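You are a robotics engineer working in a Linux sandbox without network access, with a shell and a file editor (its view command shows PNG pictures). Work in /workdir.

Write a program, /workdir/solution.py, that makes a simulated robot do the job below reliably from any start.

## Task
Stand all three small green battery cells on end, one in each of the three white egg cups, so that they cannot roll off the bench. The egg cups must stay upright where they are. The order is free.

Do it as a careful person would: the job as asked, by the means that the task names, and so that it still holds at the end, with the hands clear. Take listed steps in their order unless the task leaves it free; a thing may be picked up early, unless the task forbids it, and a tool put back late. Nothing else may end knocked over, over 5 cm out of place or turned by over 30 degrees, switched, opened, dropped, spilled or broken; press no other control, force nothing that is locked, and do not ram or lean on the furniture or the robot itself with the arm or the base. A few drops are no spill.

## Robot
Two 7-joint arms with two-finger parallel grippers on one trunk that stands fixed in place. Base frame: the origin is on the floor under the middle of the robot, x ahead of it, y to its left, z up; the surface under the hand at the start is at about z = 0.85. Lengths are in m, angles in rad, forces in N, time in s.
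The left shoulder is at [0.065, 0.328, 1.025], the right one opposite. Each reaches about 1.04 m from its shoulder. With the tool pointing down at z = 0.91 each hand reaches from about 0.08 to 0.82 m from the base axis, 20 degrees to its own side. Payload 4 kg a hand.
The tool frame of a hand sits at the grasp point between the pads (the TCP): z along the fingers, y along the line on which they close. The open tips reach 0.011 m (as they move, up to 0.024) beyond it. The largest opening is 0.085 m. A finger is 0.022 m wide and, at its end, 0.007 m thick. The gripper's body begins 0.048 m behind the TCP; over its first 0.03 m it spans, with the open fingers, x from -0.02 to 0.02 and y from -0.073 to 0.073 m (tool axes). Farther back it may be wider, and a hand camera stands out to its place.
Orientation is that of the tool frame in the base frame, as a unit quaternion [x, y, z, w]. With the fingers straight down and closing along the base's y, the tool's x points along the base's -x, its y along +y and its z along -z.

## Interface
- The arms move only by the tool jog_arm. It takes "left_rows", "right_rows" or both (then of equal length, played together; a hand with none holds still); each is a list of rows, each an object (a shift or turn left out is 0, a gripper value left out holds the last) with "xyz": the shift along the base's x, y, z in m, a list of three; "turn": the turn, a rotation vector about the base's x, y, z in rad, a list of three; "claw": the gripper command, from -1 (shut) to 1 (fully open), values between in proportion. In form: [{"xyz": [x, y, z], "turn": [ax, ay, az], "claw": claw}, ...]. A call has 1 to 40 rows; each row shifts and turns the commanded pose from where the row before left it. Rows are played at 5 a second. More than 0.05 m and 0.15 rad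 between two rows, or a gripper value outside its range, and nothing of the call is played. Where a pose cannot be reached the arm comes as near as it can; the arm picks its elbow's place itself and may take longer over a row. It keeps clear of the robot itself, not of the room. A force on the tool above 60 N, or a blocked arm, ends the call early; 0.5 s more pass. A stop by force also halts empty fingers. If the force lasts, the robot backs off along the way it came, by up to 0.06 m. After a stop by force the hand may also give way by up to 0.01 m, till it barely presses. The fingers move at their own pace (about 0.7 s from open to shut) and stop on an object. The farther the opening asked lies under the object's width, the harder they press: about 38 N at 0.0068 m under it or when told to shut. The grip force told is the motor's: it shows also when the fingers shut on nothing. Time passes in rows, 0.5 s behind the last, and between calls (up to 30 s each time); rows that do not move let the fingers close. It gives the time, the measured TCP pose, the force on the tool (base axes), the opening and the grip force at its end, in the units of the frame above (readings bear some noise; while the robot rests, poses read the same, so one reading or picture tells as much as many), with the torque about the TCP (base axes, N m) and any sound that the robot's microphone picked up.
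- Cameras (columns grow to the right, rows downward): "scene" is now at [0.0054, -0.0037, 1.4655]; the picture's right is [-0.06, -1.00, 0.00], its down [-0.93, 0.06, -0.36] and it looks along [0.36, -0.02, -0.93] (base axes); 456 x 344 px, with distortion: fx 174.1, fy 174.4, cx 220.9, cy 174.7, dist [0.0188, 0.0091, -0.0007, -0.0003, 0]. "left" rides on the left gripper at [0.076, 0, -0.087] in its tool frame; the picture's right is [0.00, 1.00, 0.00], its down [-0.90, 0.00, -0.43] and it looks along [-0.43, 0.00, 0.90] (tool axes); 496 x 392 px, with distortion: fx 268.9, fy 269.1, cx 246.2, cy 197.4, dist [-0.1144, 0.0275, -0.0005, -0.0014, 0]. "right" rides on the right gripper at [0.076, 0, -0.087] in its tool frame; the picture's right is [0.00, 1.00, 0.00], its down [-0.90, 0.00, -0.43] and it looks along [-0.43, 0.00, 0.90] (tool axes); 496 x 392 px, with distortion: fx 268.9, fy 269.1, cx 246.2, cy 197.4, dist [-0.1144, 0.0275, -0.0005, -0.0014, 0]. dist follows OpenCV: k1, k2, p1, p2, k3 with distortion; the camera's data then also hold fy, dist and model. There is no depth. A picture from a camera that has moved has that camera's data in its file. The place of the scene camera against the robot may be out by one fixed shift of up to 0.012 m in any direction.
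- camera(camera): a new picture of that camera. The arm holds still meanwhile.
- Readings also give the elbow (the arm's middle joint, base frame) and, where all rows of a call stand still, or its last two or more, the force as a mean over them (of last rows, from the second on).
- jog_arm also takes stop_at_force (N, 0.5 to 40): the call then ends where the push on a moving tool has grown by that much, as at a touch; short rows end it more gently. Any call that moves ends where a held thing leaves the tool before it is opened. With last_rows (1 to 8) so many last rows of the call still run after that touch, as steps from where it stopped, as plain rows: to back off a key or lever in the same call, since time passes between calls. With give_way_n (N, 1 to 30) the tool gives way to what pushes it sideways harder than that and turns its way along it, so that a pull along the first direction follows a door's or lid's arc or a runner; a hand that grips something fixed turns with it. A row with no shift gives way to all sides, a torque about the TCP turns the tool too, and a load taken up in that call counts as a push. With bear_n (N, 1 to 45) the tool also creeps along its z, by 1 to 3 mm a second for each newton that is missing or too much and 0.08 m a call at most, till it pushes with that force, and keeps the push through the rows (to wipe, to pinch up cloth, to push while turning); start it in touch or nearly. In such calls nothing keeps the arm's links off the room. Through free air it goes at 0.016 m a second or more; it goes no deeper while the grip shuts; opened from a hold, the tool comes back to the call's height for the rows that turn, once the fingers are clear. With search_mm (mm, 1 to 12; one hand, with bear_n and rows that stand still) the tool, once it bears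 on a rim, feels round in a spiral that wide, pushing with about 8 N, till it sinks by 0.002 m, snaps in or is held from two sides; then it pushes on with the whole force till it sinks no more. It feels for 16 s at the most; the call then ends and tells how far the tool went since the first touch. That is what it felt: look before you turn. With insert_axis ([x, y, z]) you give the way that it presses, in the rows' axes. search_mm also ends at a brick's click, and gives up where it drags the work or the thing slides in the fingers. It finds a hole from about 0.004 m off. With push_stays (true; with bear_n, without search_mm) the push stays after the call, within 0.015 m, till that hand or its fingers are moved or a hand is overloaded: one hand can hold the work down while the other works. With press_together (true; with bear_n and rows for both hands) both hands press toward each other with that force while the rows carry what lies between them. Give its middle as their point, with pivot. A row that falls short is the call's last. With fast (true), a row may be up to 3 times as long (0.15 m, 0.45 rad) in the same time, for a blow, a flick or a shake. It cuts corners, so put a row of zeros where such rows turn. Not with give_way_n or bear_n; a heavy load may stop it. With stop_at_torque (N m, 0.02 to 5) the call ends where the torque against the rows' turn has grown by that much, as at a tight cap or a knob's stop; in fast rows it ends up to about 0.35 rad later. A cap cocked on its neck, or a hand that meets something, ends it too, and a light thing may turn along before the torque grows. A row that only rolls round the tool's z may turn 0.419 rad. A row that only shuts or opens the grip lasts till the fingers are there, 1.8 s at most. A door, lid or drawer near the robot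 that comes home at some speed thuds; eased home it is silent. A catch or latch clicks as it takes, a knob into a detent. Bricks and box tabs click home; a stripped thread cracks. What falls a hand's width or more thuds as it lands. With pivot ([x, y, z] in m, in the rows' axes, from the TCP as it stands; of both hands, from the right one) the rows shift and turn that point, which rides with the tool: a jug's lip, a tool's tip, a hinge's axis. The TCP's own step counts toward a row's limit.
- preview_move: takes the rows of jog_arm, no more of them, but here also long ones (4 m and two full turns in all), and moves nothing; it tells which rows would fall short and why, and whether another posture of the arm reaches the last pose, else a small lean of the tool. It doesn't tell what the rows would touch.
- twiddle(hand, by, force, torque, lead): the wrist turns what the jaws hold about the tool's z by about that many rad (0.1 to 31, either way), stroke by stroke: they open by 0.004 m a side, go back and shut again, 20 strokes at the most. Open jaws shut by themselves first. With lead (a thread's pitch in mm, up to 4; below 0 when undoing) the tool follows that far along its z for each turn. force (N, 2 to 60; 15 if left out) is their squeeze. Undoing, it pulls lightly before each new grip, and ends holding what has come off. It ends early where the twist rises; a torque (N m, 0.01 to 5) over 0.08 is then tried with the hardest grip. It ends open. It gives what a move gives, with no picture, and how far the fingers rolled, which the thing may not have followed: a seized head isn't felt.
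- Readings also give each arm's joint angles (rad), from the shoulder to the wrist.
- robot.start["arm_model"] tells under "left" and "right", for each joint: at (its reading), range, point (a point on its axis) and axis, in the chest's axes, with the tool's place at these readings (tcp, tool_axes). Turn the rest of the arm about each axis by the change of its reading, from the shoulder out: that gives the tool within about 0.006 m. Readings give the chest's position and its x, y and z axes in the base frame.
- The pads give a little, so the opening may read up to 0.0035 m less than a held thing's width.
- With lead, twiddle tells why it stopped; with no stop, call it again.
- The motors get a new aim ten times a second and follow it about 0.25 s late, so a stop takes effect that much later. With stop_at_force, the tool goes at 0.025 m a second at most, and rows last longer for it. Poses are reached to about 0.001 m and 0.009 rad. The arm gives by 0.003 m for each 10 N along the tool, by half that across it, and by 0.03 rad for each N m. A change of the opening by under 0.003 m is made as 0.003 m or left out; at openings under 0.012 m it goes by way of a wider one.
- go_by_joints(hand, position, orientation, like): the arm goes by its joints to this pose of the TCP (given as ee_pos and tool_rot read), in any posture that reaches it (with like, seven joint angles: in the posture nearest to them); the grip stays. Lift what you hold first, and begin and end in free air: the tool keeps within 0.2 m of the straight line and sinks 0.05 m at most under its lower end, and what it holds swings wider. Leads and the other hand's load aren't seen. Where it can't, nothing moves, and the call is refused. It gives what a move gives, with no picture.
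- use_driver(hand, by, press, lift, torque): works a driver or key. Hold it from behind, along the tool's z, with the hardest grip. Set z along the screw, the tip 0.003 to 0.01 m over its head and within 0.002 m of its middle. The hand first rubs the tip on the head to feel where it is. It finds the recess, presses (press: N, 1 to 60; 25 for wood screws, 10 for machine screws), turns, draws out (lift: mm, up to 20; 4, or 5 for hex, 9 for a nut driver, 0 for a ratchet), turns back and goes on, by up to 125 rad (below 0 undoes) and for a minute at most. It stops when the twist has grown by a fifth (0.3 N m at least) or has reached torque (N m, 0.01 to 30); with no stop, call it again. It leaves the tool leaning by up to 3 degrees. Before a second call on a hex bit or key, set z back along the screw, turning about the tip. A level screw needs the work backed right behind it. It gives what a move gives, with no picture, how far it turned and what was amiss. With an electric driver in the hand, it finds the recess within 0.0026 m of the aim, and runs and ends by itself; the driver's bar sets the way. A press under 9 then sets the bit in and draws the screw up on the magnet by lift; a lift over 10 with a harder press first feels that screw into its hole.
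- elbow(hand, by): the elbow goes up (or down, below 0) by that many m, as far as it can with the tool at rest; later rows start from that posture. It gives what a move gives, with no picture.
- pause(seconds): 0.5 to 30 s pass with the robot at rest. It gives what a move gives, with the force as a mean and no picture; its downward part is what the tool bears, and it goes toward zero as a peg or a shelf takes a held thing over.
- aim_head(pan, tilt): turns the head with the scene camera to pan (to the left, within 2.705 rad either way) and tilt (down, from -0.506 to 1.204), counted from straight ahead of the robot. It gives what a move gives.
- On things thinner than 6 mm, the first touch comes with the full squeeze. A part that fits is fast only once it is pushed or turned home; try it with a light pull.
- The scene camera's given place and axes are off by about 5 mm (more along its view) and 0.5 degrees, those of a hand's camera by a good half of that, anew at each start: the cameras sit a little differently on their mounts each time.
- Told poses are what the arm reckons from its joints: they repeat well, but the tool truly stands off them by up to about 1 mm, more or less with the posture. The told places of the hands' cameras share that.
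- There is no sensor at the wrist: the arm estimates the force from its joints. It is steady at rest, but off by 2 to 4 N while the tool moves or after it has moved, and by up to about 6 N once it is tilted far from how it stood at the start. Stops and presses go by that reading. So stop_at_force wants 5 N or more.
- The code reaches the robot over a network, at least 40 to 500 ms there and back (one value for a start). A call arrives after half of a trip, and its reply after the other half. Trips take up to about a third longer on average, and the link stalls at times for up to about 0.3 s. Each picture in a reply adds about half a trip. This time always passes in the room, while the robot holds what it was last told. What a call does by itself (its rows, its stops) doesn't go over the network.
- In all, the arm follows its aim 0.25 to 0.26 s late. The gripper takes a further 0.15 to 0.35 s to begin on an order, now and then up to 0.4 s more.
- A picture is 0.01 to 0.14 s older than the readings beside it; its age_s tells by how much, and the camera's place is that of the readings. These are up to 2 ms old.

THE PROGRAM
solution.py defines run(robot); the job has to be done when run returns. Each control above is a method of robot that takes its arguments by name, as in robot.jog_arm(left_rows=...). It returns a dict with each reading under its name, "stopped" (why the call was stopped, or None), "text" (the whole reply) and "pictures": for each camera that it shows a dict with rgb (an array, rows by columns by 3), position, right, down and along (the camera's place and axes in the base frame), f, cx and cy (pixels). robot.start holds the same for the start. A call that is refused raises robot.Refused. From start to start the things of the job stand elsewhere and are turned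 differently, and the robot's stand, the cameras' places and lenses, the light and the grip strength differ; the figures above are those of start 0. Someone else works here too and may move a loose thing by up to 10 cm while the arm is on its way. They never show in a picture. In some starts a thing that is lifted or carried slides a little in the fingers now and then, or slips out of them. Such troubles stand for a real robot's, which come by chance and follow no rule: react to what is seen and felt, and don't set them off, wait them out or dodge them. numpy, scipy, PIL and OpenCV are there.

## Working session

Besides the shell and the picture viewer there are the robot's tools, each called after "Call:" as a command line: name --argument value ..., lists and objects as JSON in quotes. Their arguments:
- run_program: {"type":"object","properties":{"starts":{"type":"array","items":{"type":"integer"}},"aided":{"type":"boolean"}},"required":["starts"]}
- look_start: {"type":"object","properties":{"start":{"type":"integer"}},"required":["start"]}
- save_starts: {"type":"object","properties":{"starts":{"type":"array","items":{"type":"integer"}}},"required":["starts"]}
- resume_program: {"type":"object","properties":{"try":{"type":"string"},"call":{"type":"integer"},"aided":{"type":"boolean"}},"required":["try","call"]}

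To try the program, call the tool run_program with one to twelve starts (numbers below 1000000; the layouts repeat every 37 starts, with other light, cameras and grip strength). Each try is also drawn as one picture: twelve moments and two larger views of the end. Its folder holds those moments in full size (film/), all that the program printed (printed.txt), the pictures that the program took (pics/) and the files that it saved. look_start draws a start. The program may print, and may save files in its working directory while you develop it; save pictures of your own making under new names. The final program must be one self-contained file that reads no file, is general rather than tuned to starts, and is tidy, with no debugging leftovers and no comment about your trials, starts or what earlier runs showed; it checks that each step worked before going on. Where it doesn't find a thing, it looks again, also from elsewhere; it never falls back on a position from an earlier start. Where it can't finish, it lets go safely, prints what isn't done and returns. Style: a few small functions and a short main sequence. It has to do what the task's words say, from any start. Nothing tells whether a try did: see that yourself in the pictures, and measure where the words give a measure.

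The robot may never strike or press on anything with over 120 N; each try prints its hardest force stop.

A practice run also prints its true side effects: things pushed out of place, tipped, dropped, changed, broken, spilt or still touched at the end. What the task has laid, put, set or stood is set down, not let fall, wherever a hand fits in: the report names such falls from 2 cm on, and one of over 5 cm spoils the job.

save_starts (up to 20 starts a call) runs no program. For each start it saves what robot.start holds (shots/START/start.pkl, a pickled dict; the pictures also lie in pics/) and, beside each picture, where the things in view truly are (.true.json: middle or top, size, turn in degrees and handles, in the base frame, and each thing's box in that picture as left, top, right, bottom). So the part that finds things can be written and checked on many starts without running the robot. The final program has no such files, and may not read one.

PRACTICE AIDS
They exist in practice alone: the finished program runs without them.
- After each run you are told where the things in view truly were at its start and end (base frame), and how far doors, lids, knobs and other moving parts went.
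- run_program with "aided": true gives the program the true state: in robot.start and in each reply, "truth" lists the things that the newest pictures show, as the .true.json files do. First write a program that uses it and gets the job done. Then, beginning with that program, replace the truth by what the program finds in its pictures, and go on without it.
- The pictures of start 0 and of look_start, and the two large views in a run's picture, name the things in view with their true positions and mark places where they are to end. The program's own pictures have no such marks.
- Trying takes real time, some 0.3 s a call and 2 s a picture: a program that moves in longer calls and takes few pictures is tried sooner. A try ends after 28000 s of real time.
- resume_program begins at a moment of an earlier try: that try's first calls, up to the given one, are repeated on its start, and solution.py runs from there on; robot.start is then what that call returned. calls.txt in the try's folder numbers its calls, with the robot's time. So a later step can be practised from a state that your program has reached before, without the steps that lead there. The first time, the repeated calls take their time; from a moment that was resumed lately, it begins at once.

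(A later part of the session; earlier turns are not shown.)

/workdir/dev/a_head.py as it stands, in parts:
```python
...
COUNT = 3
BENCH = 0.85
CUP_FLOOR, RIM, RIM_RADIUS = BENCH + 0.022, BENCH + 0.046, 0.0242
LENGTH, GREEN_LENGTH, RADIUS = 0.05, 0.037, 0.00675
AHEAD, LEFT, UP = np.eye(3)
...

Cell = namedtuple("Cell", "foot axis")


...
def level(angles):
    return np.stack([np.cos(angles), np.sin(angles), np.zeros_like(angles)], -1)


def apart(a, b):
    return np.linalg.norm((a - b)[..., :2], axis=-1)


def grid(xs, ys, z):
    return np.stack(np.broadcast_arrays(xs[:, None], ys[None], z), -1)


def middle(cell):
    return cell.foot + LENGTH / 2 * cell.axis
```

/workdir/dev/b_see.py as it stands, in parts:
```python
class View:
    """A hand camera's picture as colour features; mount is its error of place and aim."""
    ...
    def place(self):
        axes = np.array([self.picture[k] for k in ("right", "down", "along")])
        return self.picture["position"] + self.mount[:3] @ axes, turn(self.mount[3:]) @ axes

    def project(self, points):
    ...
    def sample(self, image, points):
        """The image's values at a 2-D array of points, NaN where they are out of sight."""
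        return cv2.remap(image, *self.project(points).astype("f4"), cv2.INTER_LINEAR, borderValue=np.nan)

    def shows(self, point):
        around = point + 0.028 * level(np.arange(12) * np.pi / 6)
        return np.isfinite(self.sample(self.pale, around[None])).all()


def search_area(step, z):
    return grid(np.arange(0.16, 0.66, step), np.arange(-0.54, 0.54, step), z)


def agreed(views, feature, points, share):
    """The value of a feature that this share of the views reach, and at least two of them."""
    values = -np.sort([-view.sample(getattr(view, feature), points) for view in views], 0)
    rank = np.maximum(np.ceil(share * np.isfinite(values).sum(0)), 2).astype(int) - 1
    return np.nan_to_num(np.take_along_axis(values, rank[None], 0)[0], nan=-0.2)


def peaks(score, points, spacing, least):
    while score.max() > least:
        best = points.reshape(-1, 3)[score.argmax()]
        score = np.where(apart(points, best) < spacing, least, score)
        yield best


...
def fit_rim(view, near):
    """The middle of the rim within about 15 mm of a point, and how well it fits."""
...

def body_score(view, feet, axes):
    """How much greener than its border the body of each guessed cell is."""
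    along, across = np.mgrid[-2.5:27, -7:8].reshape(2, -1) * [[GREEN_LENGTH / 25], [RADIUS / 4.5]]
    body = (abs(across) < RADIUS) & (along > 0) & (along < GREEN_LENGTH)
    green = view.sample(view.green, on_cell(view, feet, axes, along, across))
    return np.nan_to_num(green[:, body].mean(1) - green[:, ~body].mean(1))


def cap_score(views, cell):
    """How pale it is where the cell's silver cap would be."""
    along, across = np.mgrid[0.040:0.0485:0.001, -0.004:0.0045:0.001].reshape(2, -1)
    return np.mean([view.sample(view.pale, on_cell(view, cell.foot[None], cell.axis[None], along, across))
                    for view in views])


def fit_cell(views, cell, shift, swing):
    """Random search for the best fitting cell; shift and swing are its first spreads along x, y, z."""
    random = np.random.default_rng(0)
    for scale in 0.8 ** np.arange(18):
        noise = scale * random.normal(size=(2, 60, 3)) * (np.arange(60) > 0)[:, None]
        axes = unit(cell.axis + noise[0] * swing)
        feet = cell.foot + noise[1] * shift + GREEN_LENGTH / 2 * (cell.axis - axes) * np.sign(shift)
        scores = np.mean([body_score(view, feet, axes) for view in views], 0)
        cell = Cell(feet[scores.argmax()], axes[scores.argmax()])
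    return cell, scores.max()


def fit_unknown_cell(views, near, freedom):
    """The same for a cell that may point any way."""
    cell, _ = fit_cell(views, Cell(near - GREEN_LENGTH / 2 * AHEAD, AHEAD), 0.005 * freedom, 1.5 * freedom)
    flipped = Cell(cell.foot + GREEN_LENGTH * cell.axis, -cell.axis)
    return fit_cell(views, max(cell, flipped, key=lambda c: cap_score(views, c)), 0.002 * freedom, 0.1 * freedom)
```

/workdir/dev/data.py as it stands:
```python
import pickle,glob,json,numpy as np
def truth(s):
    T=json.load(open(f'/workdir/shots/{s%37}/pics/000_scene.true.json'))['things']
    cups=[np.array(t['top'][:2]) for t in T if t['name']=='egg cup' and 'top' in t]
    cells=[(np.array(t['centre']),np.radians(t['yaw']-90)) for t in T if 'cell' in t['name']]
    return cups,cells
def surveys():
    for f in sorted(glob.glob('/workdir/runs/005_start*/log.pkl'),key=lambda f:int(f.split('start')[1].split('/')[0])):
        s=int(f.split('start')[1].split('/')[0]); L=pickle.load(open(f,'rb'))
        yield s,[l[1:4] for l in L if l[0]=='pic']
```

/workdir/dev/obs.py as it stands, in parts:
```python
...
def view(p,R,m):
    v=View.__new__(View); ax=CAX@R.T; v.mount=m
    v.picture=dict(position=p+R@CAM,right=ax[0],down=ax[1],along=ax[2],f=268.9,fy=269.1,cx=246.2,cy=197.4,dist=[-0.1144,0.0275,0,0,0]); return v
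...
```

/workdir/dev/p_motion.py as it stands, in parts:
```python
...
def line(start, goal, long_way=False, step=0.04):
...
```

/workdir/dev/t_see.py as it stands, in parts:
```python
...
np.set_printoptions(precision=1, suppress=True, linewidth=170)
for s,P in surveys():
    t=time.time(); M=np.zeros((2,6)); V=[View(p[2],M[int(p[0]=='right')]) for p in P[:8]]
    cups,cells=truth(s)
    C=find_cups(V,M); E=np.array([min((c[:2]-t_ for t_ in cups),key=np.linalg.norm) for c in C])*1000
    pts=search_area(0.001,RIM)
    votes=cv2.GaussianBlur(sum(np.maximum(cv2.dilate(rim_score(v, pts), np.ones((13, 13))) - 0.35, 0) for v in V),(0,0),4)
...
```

```bash
cd /workdir/dev; cat > t_close.py <<'E'
import sys,time; sys.path.insert(0,'/workdir/dev')
from data import *
exec(open('a_head.py').read()+open('b_see.py').read())
np.set_printoptions(precision=1, suppress=True, linewidth=170)
L=pickle.load(open('/workdir/runs/004_start0/looks.pkl','rb'))
for i,(cam,r) in enumerate(L):
    v=View(r['pictures'][cam],np.zeros(6))
    if i==0: print(r['truth'][:3])
    T=[t for t in r['truth'] if 'cell' in t['name']]
    if i%11<2:
        t=min(T,key=lambda t:np.linalg.norm(v.project(np.array(t['centre']))-[246,190])); a=level(np.radians(t['yaw']-90)); c=np.array(t['centre'])
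        for G in (0.036,0.037,0.038,0.039,0.040):
            GREEN_LENGTH=G
            f,sc=fit_cell([v],Cell(c-.025*a,a),0.004*(AHEAD+LEFT),0.2*(AHEAD+LEFT)); e=middle(f)-c
            print(i,G,'%.3f'%sc,'along %.1f across %.1f'%(e@a*1000,e@np.cross(UP,a)*1000),'ang %.1f'%np.degrees(np.arccos(f.axis@a)))
GREEN_LENGTH=.037
ims=[cv2.resize(r['pictures'][c]['rgb'][60:340,100:400],None,fx=.7,fy=.7,interpolation=cv2.INTER_AREA) for c,r in L[:12]]
cv2.imwrite('m.png',np.vstack([np.hstack(ims[i:i+6]) for i in (0,6)])[...,::-1])
E
python t_close.py
```

```text
[{'name': 'rechargeable cell', 'centre': [0.304, 0.266, 0.857], 'size': [0.013, 0.05, 0.013], 'yaw': -64.0, 'tilt': 0, 'foot_top_z': [0.85, 0.863]}, {'name': 'egg cup', 'top': [0.276, 0.199, 0.872], 'size': [0.025, 0.025], 'yaw': -158.0}, {'name': 'rechargeable cell', 'centre': [0.271, 0.09, 0.857], 'size': [0.013, 0.05, 0.013], 'yaw': 11.0, 'tilt': 0, 'foot_top_z': [0.85, 0.863]}]
0 0.036 0.482 along 1.9 across 0.3 ang 1.1
0 0.037 0.485 along 1.6 across 0.3 ang 1.1
0 0.038 0.482 along 1.1 across 0.3 ang 0.9
0 0.039 0.477 along 0.7 across 0.3 ang 1.0
0 0.04 0.469 along 0.5 across 0.3 ang 1.0
1 0.036 0.558 along 2.0 across 0.6 ang 0.6
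1 0.037 0.566 along 1.4 across 0.6 ang 0.4
1 0.038 0.562 along 1.1 across 0.5 ang 0.5
1 0.039 0.553 along 0.8 across 0.5 ang 0.5
1 0.04 0.542 along -0.2 across 0.5 ang 0.5
11 0.036 0.480 along 1.8 across 0.1 ang 0.3
11 0.037 0.482 along 1.6 across 0.1 ang 0.2
11 0.038 0.480 along 1.2 across 0.1 ang 0.3
11 0.039 0.474 along 0.8 across 0.1 ang 0.2
11 0.04 0.467 along 0.6 across 0.1 ang 0.3
12 0.036 0.574 along 1.9 across 0.5 ang 0.6
12 0.037 0.583 along 1.4 across 0.4 ang 0.4
12 0.038 0.581 along 1.0 across 0.4 ang 0.3
12 0.039 0.568 along 1.0 across 0.4 ang 0.3
12 0.04 0.557 along 0.6 across 0.4 ang 0.1
```

View /workdir/dev/m.png

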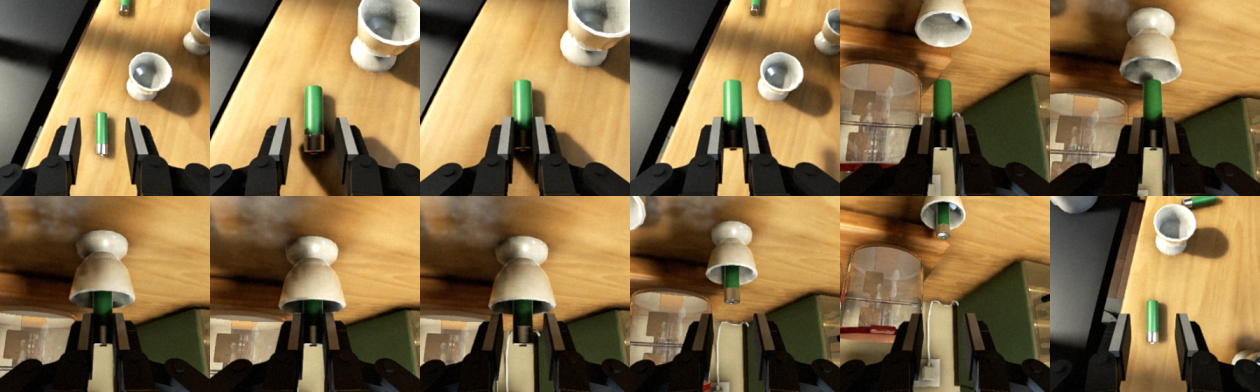

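```bash
cd /workdir/dev; cat > t_close.py <<'E'
import sys,time; sys.path.insert(0,'/workdir/dev')
from data import *
exec(open('a_head.py').read()+open('b_see.py').read())
np.set_printoptions(precision=1, suppress=True, linewidth=170)
L=pickle.load(open('/workdir/runs/004_start0/looks.pkl','rb'))
ims=[]
for i,(cam,r) in enumerate(L):
    v=View(r['pictures'][cam],np.zeros(6)); cup=np.array([(0.394,0.056,RIM),(0.276,0.199,RIM)][i//11])
    if i%11 in (4,5,6,7,8,9,10):
        f,sc=fit_rim(v,cup+[.004,-.003,0]); print(i,'rim',(f-cup)[:2]*1000,'%.2f'%sc,v.shows(cup),'cam',(v.place()[0]-cup)*1000)
        if i%11 in (4,5,9):
            pts=grid(cup[0]+np.arange(-100,100)*.0005,cup[1]+np.arange(-100,100)*.0005,RIM)
            im=cv2.remap(v.picture['rgb'],*v.project(pts).astype('f4'),cv2.INTER_CUBIC); cv2.circle(im,(100,100),48,(255,0,0)); ims.append(im)
    if i%11 in (2,3,4,5):
        T=[t for t in r['truth'] if 'cell' in t['name']]; t=min(T,key=lambda t:np.linalg.norm(np.array(t['centre'])-v.place()[0]))
        c=np.array(t['centre']); a=level(np.radians(t['yaw']-90)) if t['tilt']<10 else UP
        side=v.place()[1][0]
        f,sc=fit_cell([v],Cell(c-.025*a,a),0.002*np.ones(3),0.1*np.ones(3)); e=middle(f)-c
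        print(i,'   held tilt',t['tilt'],'%.2f'%sc,'along %.1f side %.1f normal %.1f'%(e@a*1000,e@side*1000,e@np.cross(side,a)*1000),'ang %.1f'%np.degrees(np.arccos(f.axis@a)))
cv2.imwrite('m.png',np.hstack(ims)[...,::-1])
E
python t_close.py
```

```text
2    held tilt 0 0.51 along 1.5 side 0.8 normal -0.5 ang 0.4
3    held tilt 0 0.50 along 0.9 side 0.5 normal -0.0 ang 2.6
4 rim [-2.3 -0.3] 0.89 True cam [-125.   -45.6  104.6]
4    held tilt 90 0.62 along 1.0 side 0.8 normal -0.0 ang 7.3
5 rim [-1.7 -0.2] 0.71 True cam [-126.6  -43.9   68.2]
5    held tilt 0 0.00 along -0.0 side 0.0 normal -0.0 ang 0.0
6 rim [-1.2  0.7] 0.50 True cam [-125.7  -44.7   42.4]
7 rim [0.3 0.3] 0.34 True cam [-125.9  -45.1   35.2]
8 rim [-2.2 -0.3] 0.33 True cam [-125.9  -45.    35.1]
9 rim [-1.3  0.2] 0.73 True cam [-152.5  -53.5   74.7]
10 rim [-2.8 -0.8] 0.75 True cam [-152.4  -55.1  144. ]
13    held tilt 0 0.48 along -2.0 side 0.7 normal 3.5 ang 10.0
14    held tilt 1 0.48 along -2.1 side 0.7 normal -4.2 ang 26.2
15 rim [-2.8 -0.8] 0.81 True cam [-119.8  -56.2   87.5]
15    held tilt 90 0.51 along -2.5 side 0.8 normal -0.3 ang 27.5
16 rim [-3.2 -0.5] 0.56 True cam [-119.4  -57.4   48.7]
16    held tilt 90 0.50 along 0.2 side 0.8 normal -3.7 ang 24.6
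17 rim [-3.8 -0.8] 0.31 True cam [-119.9  -58.    23.1]
18 rim [-4.7 -1.3] 0.25 True cam [-120.6  -57.4   16.2]
19 rim [-5.8 -1.8] 0.22 True cam [-120.6  -57.4   16.2]
20 rim [-2.7 -0.7] 0.35 True cam [-148.9  -71.1   52. ]
21 rim [-3.2 -1.2] 0.64 True cam [-149.9  -70.3  120.9]
```

```bash
cd /workdir/dev; python - <<'E'
import pickle,numpy as np
np.set_printoptions(precision=3,suppress=True,linewidth=160)
S=pickle.load(open('/workdir/shots/0/start.pkl','rb'))
print(S.keys())
m=S['arm_model']['left']; print(np.array(m['range']).T); print(np.array(m['point']))
for s in range(27):
    S=pickle.load(open(f'/workdir/shots/{s}/start.pkl','rb'))
    if s%3==0: print(s,S['left_ee_pos'],S['right_ee_pos'],S['left_joint angles'],S['right_joint angles'],S['chest position'])
E
cat /workdir/runs/005_start9/printed.txt | head -30
```

```text
dict_keys(['stopped', 'text', 'time_s', 'left_ee_pos', 'left_tool_rot', 'left_force', 'left_wrist_torque', 'left_opening', 'left_finger_force', 'left_joint angles', 'left_elbow', 'right_ee_pos', 'right_tool_rot', 'right_force', 'right_wrist_torque', 'right_opening', 'right_finger_force', 'right_joint angles', 'right_elbow', 'chest position', 'chest axes', 'head pan, tilt', 'pictures', 'arm_model'])
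[[-3.054 -2.199 -3.054  0.035 -3.054 -2.042 -3.054]
 [ 3.054  2.199  3.054  2.531  3.054  2.042  3.054]]
[[ 0.06   0.33  -0.128]
 [ 0.065  0.328  0.   ]
 [ 0.099  0.392  0.198]
 [ 0.125  0.453  0.397]
 [ 0.32   0.379  0.404]
 [ 0.42   0.344  0.407]
 [ 0.42   0.344  0.239]]
0 [0.4207, 0.3443, 1.122] [0.4485, -0.1012, 1.103] [1.97, -0.351, 1.625, 1.527, 0.351, 1.592, 2.808] [0.279, 0.358, -0.386, 1.262, 0.133, 1.545, 2.496] [0.0001, -0.0001, 1.0249]
3 [0.4383, 0.1392, 1.099] [0.4131, -0.2025, 1.1317] [0.021, 0.326, -0.641, 1.361, 0.194, 1.515, 2.496] [-0.492, 0.321, -1.178, 1.4, 0.297, 1.614, 2.485] [0.0001, -0.0, 1.0249]
6 [0.3963, 0.2332, 1.1282] [0.425, -0.1771, 1.114] [-0.044, 0.099, -0.361, 1.497, 0.037, 1.55, 2.824] [-0.251, 0.3, -0.897, 1.401, 0.234, 1.548, 2.513] [-0.0001, -0.0002, 1.0248]
9 [0.4487, 0.3053, 1.1285] [0.4497, -0.0953, 1.0635] [1.031, 0.412, 1.497, 1.424, -0.417, 1.676, -2.726] [0.279, 0.379, -0.394, 1.361, 0.145, 1.428, 2.473] [-0.0001, -0.0001, 1.0249]
12 [0.4424, 0.3163, 1.0989] [0.4476, -0.1081, 1.063] [2.169, -0.595, 1.464, 1.534, 0.595, 1.658, 2.475] [0.222, 0.365, -0.44, 1.389, 0.155, 1.421, 2.482] [0.0, 0.0001, 1.0248]
15 [0.4435, 0.3148, 1.0878] [0.3579, -0.1166, 1.1644] [-0.86, 0.648, -1.641, 1.506, 0.651, 1.663, 2.414] [0.553, 0.129, -0.073, 1.34, 0.007, 1.672, 2.51] [-0.0001, -0.0001, 1.025]
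18 [0.3826, 0.2548, 1.1905] [0.4486, -0.1004, 1.1105] [0.058, 0.058, -0.183, 1.337, 0.01, 1.747, 2.904] [0.241, 0.368, -0.454, 1.234, 0.159, 1.573, 2.473] [0.0001, -0.0, 1.0248]
21 [0.4434, 0.1212, 1.1175] [0.4128, -0.2036, 1.1572] [0.157, 0.337, -0.51, 1.264, 0.162, 1.58, 2.501] [-0.307, 0.23, -0.859, 1.323, 0.175, 1.665, 2.621] [0.0, 0.0001, 1.0246]
24 [0.4539, 0.0739, 1.0631] [0.4687, -0.2749, 1.0863] [0.379, 0.407, -0.305, 1.311, 0.12, 1.443, 2.463] [-0.679, 0.635, -1.504, 1.424, 0.637, 1.649, 2.391] [-0.0, -0.0001, 1.0247]
left 0 pred [ 2.01   0.392  2.448  1.789 -0.25   1.657 -2.685] 0.21 got [ 1.827  0.475  2.412  1.794 -0.319  1.703 -2.539] err [-0.  0. -0.] None
left 0 pred [ 1.85   0.631  2.272  1.757 -0.484  1.796 -2.728] 0.25 got [ 1.847  0.635  2.269  1.754 -0.482  1.801 -2.728] err [-0.001 -0.     0.   ] None
elbow [ 2.149  0.419  2.236  1.758 -0.328  1.649 -3.033] [-0.0229, 0.174, 1.407] None 4.4
right 0 pred [ 0.347  0.074 -0.479  1.736  0.037  1.339  2.308] 0.62 got [ 0.339  0.073 -0.49   1.737  0.038  1.339  2.306] err [-0.  0.  0.] None
right 0 pred [ 0.149 -0.118 -0.307  1.724 -0.035  1.528  2.689] 0.36 got [ 0.157 -0.12  -0.295  1.726 -0.038  1.527  2.691] err [-0.  0.  0.] None
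elbow [ 0.161 -0.119 -0.298  1.724 -0.033  1.529  2.686] [0.0101, -0.3438, 1.4421] None 8.0
left 0 pred [ 2.077  0.463  2.229  1.756 -0.363  1.675 -3.174] -0.12 got [ 1.965  0.543  2.241  1.756 -0.422  1.73  -3.061] err [0. 0. 0.] None
right 0 pred [ 0.141 -0.117 -0.313  1.723 -0.036  1.53   2.491] 0.47 got [ 0.143 -0.119 -0.312  1.723 -0.035  1.531  2.485] err [-0.  0.  0.] None
left 1 pred [ 3.052  0.119  2.708  1.847 -0.05   1.403  1.238] 0.0 got [ 2.611  0.183  2.365  1.855 -0.131  1.417  1.354] err [0.001 0.    0.   ] None
right 0 pred [ 0.027 -0.084 -0.417  1.821 -0.034  1.397  1.134] 0.53 got [ 0.047 -0.082 -0.4    1.822 -0.031  1.398  1.131] err [-0.  0. -0.] None
left 0 pred [ 2.231  0.621  2.345  1.845 -0.477  1.446  0.136] 0.46 got [ 2.229  0.625  2.342  1.84  -0.475  1.449  0.131] err [ 0.    -0.     0.001] None
right 0 pred [-0.14  -0.23  -0.686  1.805  0.012  1.259 -0.554] 0.65 got [-0.161 -0.234 -0.698  1.803  0.002  1.26  -0.545] err [0.    0.001 0.   ] None
left 0 pred [ 1.583  0.652  2.28   1.83  -0.487  1.75  -0.696] 0.29 got [ 1.576  0.656  2.281  1.824 -0.487  1.758 -0.689] err [0.    0.001 0.001] None
right 0 pred [-0.533 -0.151 -0.628  1.79  -0.089  1.475 -1.494] 0.57 got [-0.51  -0.15  -0.606  1.787 -0.089  1.478 -1.497] err [-0.     0.     0.001] None
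```

```bash
cd /workdir/dev; python - <<'E'
s=open('a_head.py').read()
s=s.replace('''Cell = namedtuple("Cell", "foot axis")
''','''CARRY_HEIGHT = BENCH + 0.09

Cell = namedtuple("Cell", "foot axis")
Scene = namedtuple("Scene", "cups cells clutter front back")
Grasp = namedtuple("Grasp", "cost pose opening width upends")
Job = namedtuple("Job", "cost cell grasp pick target place")


class Setback(Exception):
    """A step did not go as planned."""
''')
open('a_head.py','w').write(s)
s=open('b_see.py').read()
s=s.replace("return np.mean([view.sample(view.pale, on_cell","return np.nanmean([view.sample(view.pale, on_cell")
s=s.replace('''def body_score(view, feet, axes):
    """How much greener than its border the body of each guessed cell is."""
    along, across = np.mgrid[-2.5:27, -7:8].reshape(2, -1) * [[GREEN_LENGTH / 25], [RADIUS / 4.5]]''','''def body_score(view, feet, axes, visible):
    """How much greener than its border each guessed cell is, over a length from its foot."""
    along, across = np.mgrid[-2.5:visible / GREEN_LENGTH * 25, -7:8].reshape(2, -1)
    along, across = along * GREEN_LENGTH / 25, across * RADIUS / 4.5''')
s=s.replace("def fit_cell(views, cell, shift, swing):","def fit_cell(views, cell, shift, swing, visible=0.04):").replace("body_score(view, feet, axes) for","body_score(view, feet, axes, visible) for")
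s+='''

def lying(cell):
    return cell.foot[2] < BENCH + RADIUS + 0.001 and abs(cell.axis[2]) < 0.01


def in_cup(cell, cup):
    return apart(middle(cell), cup) < RIM_RADIUS and middle(cell)[2] > CUP_FLOOR


def standing_in(cup):
    return Cell(np.r_[cup[:2], CUP_FLOOR], UP)


def stands(cell, cups):
    return cell.axis[2] > 0.96 and any(in_cup(cell, cup) for cup in cups)


def guess_cells(views, cups):
    """Fits of a cell in each cup and at each green spot, with their scores."""
    for cup in cups:
        seen = [view for view in views if view.shows(cup)]
        if seen:
            cell, score = fit_cell(seen, standing_in(cup), 0.002 * (AHEAD + LEFT), 0.3 * (AHEAD + LEFT))
            yield cell, 1.3 * score
    for height in (RADIUS, 0.025, 0.05):
        points = search_area(0.002, BENCH + height)
        green = cv2.GaussianBlur(agreed(views, "green", points, 0.6), (0, 0), 2)
        for spot in itertools.islice(peaks(green, points, 0.03, 0.12), 2 * COUNT):
            seen = [view for view in views if view.shows(spot)]
            if len(seen) > 1 and height == RADIUS:
                cell, score = fit_unknown_cell(seen, spot, AHEAD + LEFT)
                yield cell, 1.4 * score
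            elif len(seen) > 1:
                yield fit_unknown_cell(seen, spot, np.ones(3))


def find_cells(views, cups):
    cells = []
    for cell, score in sorted(guess_cells(views, cups), key=lambda fit: -fit[1]):
        if score > 0.25 and all(apart(middle(cell), middle(other)) > 0.02 for other in cells):
            cells.append(cell)
    return cells[:COUNT]


def find_front(views):
    """The x of the bench's front edge: the strongest straight outline that the views agree on."""
    points = grid(np.arange(0.15, 0.42, 0.002), np.arange(-0.3, 0.3, 0.005), BENCH)
    steps = np.array([np.gradient(view.sample(view.bright, points), axis=0) for view in views])
    steps = np.nan_to_num(steps).sum((0, 2)) / np.maximum(np.isfinite(steps).sum((0, 2)), 1)
    return points[steps.argmax(), 0, 0]


def find_clutter(views, cups, cells, front):
    """Points on the outlines of other things, each at the height where the views agree best."""
    heights = BENCH + np.arange(0, 0.036, 0.005)
    edges = np.array([agreed(views, "edges", search_area(0.004, z), 1) for z in heights])
    points = search_area(0.004, heights[edges.argmax(0)])[edges.max(0) > 0.06]
    keep = points[:, 0] > front + 0.01
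    for cup in cups:
        keep &= apart(points, cup) > RIM_RADIUS + 0.015
    for cell, along in itertools.product(cells, np.linspace(0, LENGTH, 6)):
        keep &= apart(points, cell.foot + along * cell.axis) > RADIUS + 0.009
    return points[keep]

'''
open('b_see.py','w').write(s)
s=open('t_see.py').read()
s=s[:s.index("    pts=search_area(0.001,RIM)")]+'''    G=sorted(guess_cells(V,C),key=lambda f:-f[1]); cs=find_cells(V,C); fr=find_front(V); cl=find_clutter(V,C,cs,fr)
    print(s,[('%.2f'%sc)+('L' if lying(c) else '') for c,sc in G],[lying(c) for c in cs],'front %.3f'%fr,len(cl),'%.1fs'%(time.time()-t))
    im=np.zeros((200,420,3),'u1'); px=lambda p:(int((0.52-p[1])*400),int((0.66-p[0])*400))
    for p in cl: im[px(p)[1]%200,px(p)[0]%420]=cv2.applyColorMap(np.uint8([[40+(p[2]-BENCH)/.035*200]]),cv2.COLORMAP_JET)[0,0]
    for c in C: cv2.circle(im,px(c),10,(255,255,255))
    for c in cs: cv2.line(im,px(c.foot),px(c.foot+.05*c.axis),(0,255,0),3)
    cv2.line(im,px([fr,-1]),px([fr,1]),(90,90,90)); IM.append(im)
cv2.imwrite('m.png',np.vstack([np.hstack(IM[i:i+3]) for i in range(0,12,3)]))
'''
open('t_see.py','w').write(s.replace("for s,P in","IM=[]\nfor s,P in"))
E
python t_see.py
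```

```text
2 ['0.81L', '0.80L', '0.77L', '0.59', '0.58', '0.32', '0.14', '0.12', '0.08'] [np.True_, np.True_, np.True_] front 0.228 1741 3.6s
3 ['0.81L', '0.74L', '0.67L', '0.58', '0.34', '0.09', '0.05', '0.04'] [np.True_, np.True_, np.True_] front 0.280 1731 3.0s
4 ['0.75L', '0.61L', '0.57L', '0.53', '0.44', '0.42', '0.08', '0.07', '0.06'] [np.True_, np.True_, np.True_] front 0.230 1636 3.5s
5 ['0.80L', '0.77L', '0.73L', '0.58', '0.53', '0.20', '0.09', '0.07'] [np.True_, np.True_, np.True_] front 0.280 1489 3.1s
8 ['0.85L', '0.61', '0.59L', '0.46', '0.43L', '0.41', '0.38', '0.30', '0.23', '0.14', '0.13', '0.10'] [np.True_, np.True_, np.False_] front 0.326 1170 3.6s
9 ['0.98L', '0.74L', '0.70', '0.59L', '0.55', '0.41', '0.11', '0.09', '0.05'] [np.True_, np.True_, np.True_] front 0.280 1352 3.3s
11 ['0.78L', '0.75L', '0.75L', '0.54', '0.54', '0.09', '0.09', '0.07'] [np.True_, np.True_, np.True_] front 0.230 1442 3.5s
15 ['0.81L', '0.79L', '0.75L', '0.59', '0.56', '0.21', '0.06', '0.05'] [np.True_, np.True_, np.True_] front 0.230 1673 3.4s
17 ['0.83L', '0.81L', '0.80L', '0.59L', '0.57', '0.36', '0.30', '0.29', '0.11', '0.10'] [np.True_, np.True_, np.True_] front 0.328 1362 3.5s
21 ['0.94L', '0.84L', '0.74L', '0.69', '0.60', '0.41', '0.21', '0.06', '0.02'] [np.True_, np.True_, np.True_] front 0.328 1170 2.8s
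22 ['0.80L', '0.76L', '0.73L', '0.58', '0.55', '0.52', '0.16', '0.10', '0.08'] [np.True_, np.True_, np.True_] front 0.282 1354 3.0s
24 ['0.83L', '0.80L', '0.75L', '0.59', '0.54', '0.38', '0.09', '0.06'] [np.True_, np.True_, np.True_] front 0.330 1375 2.8s
```

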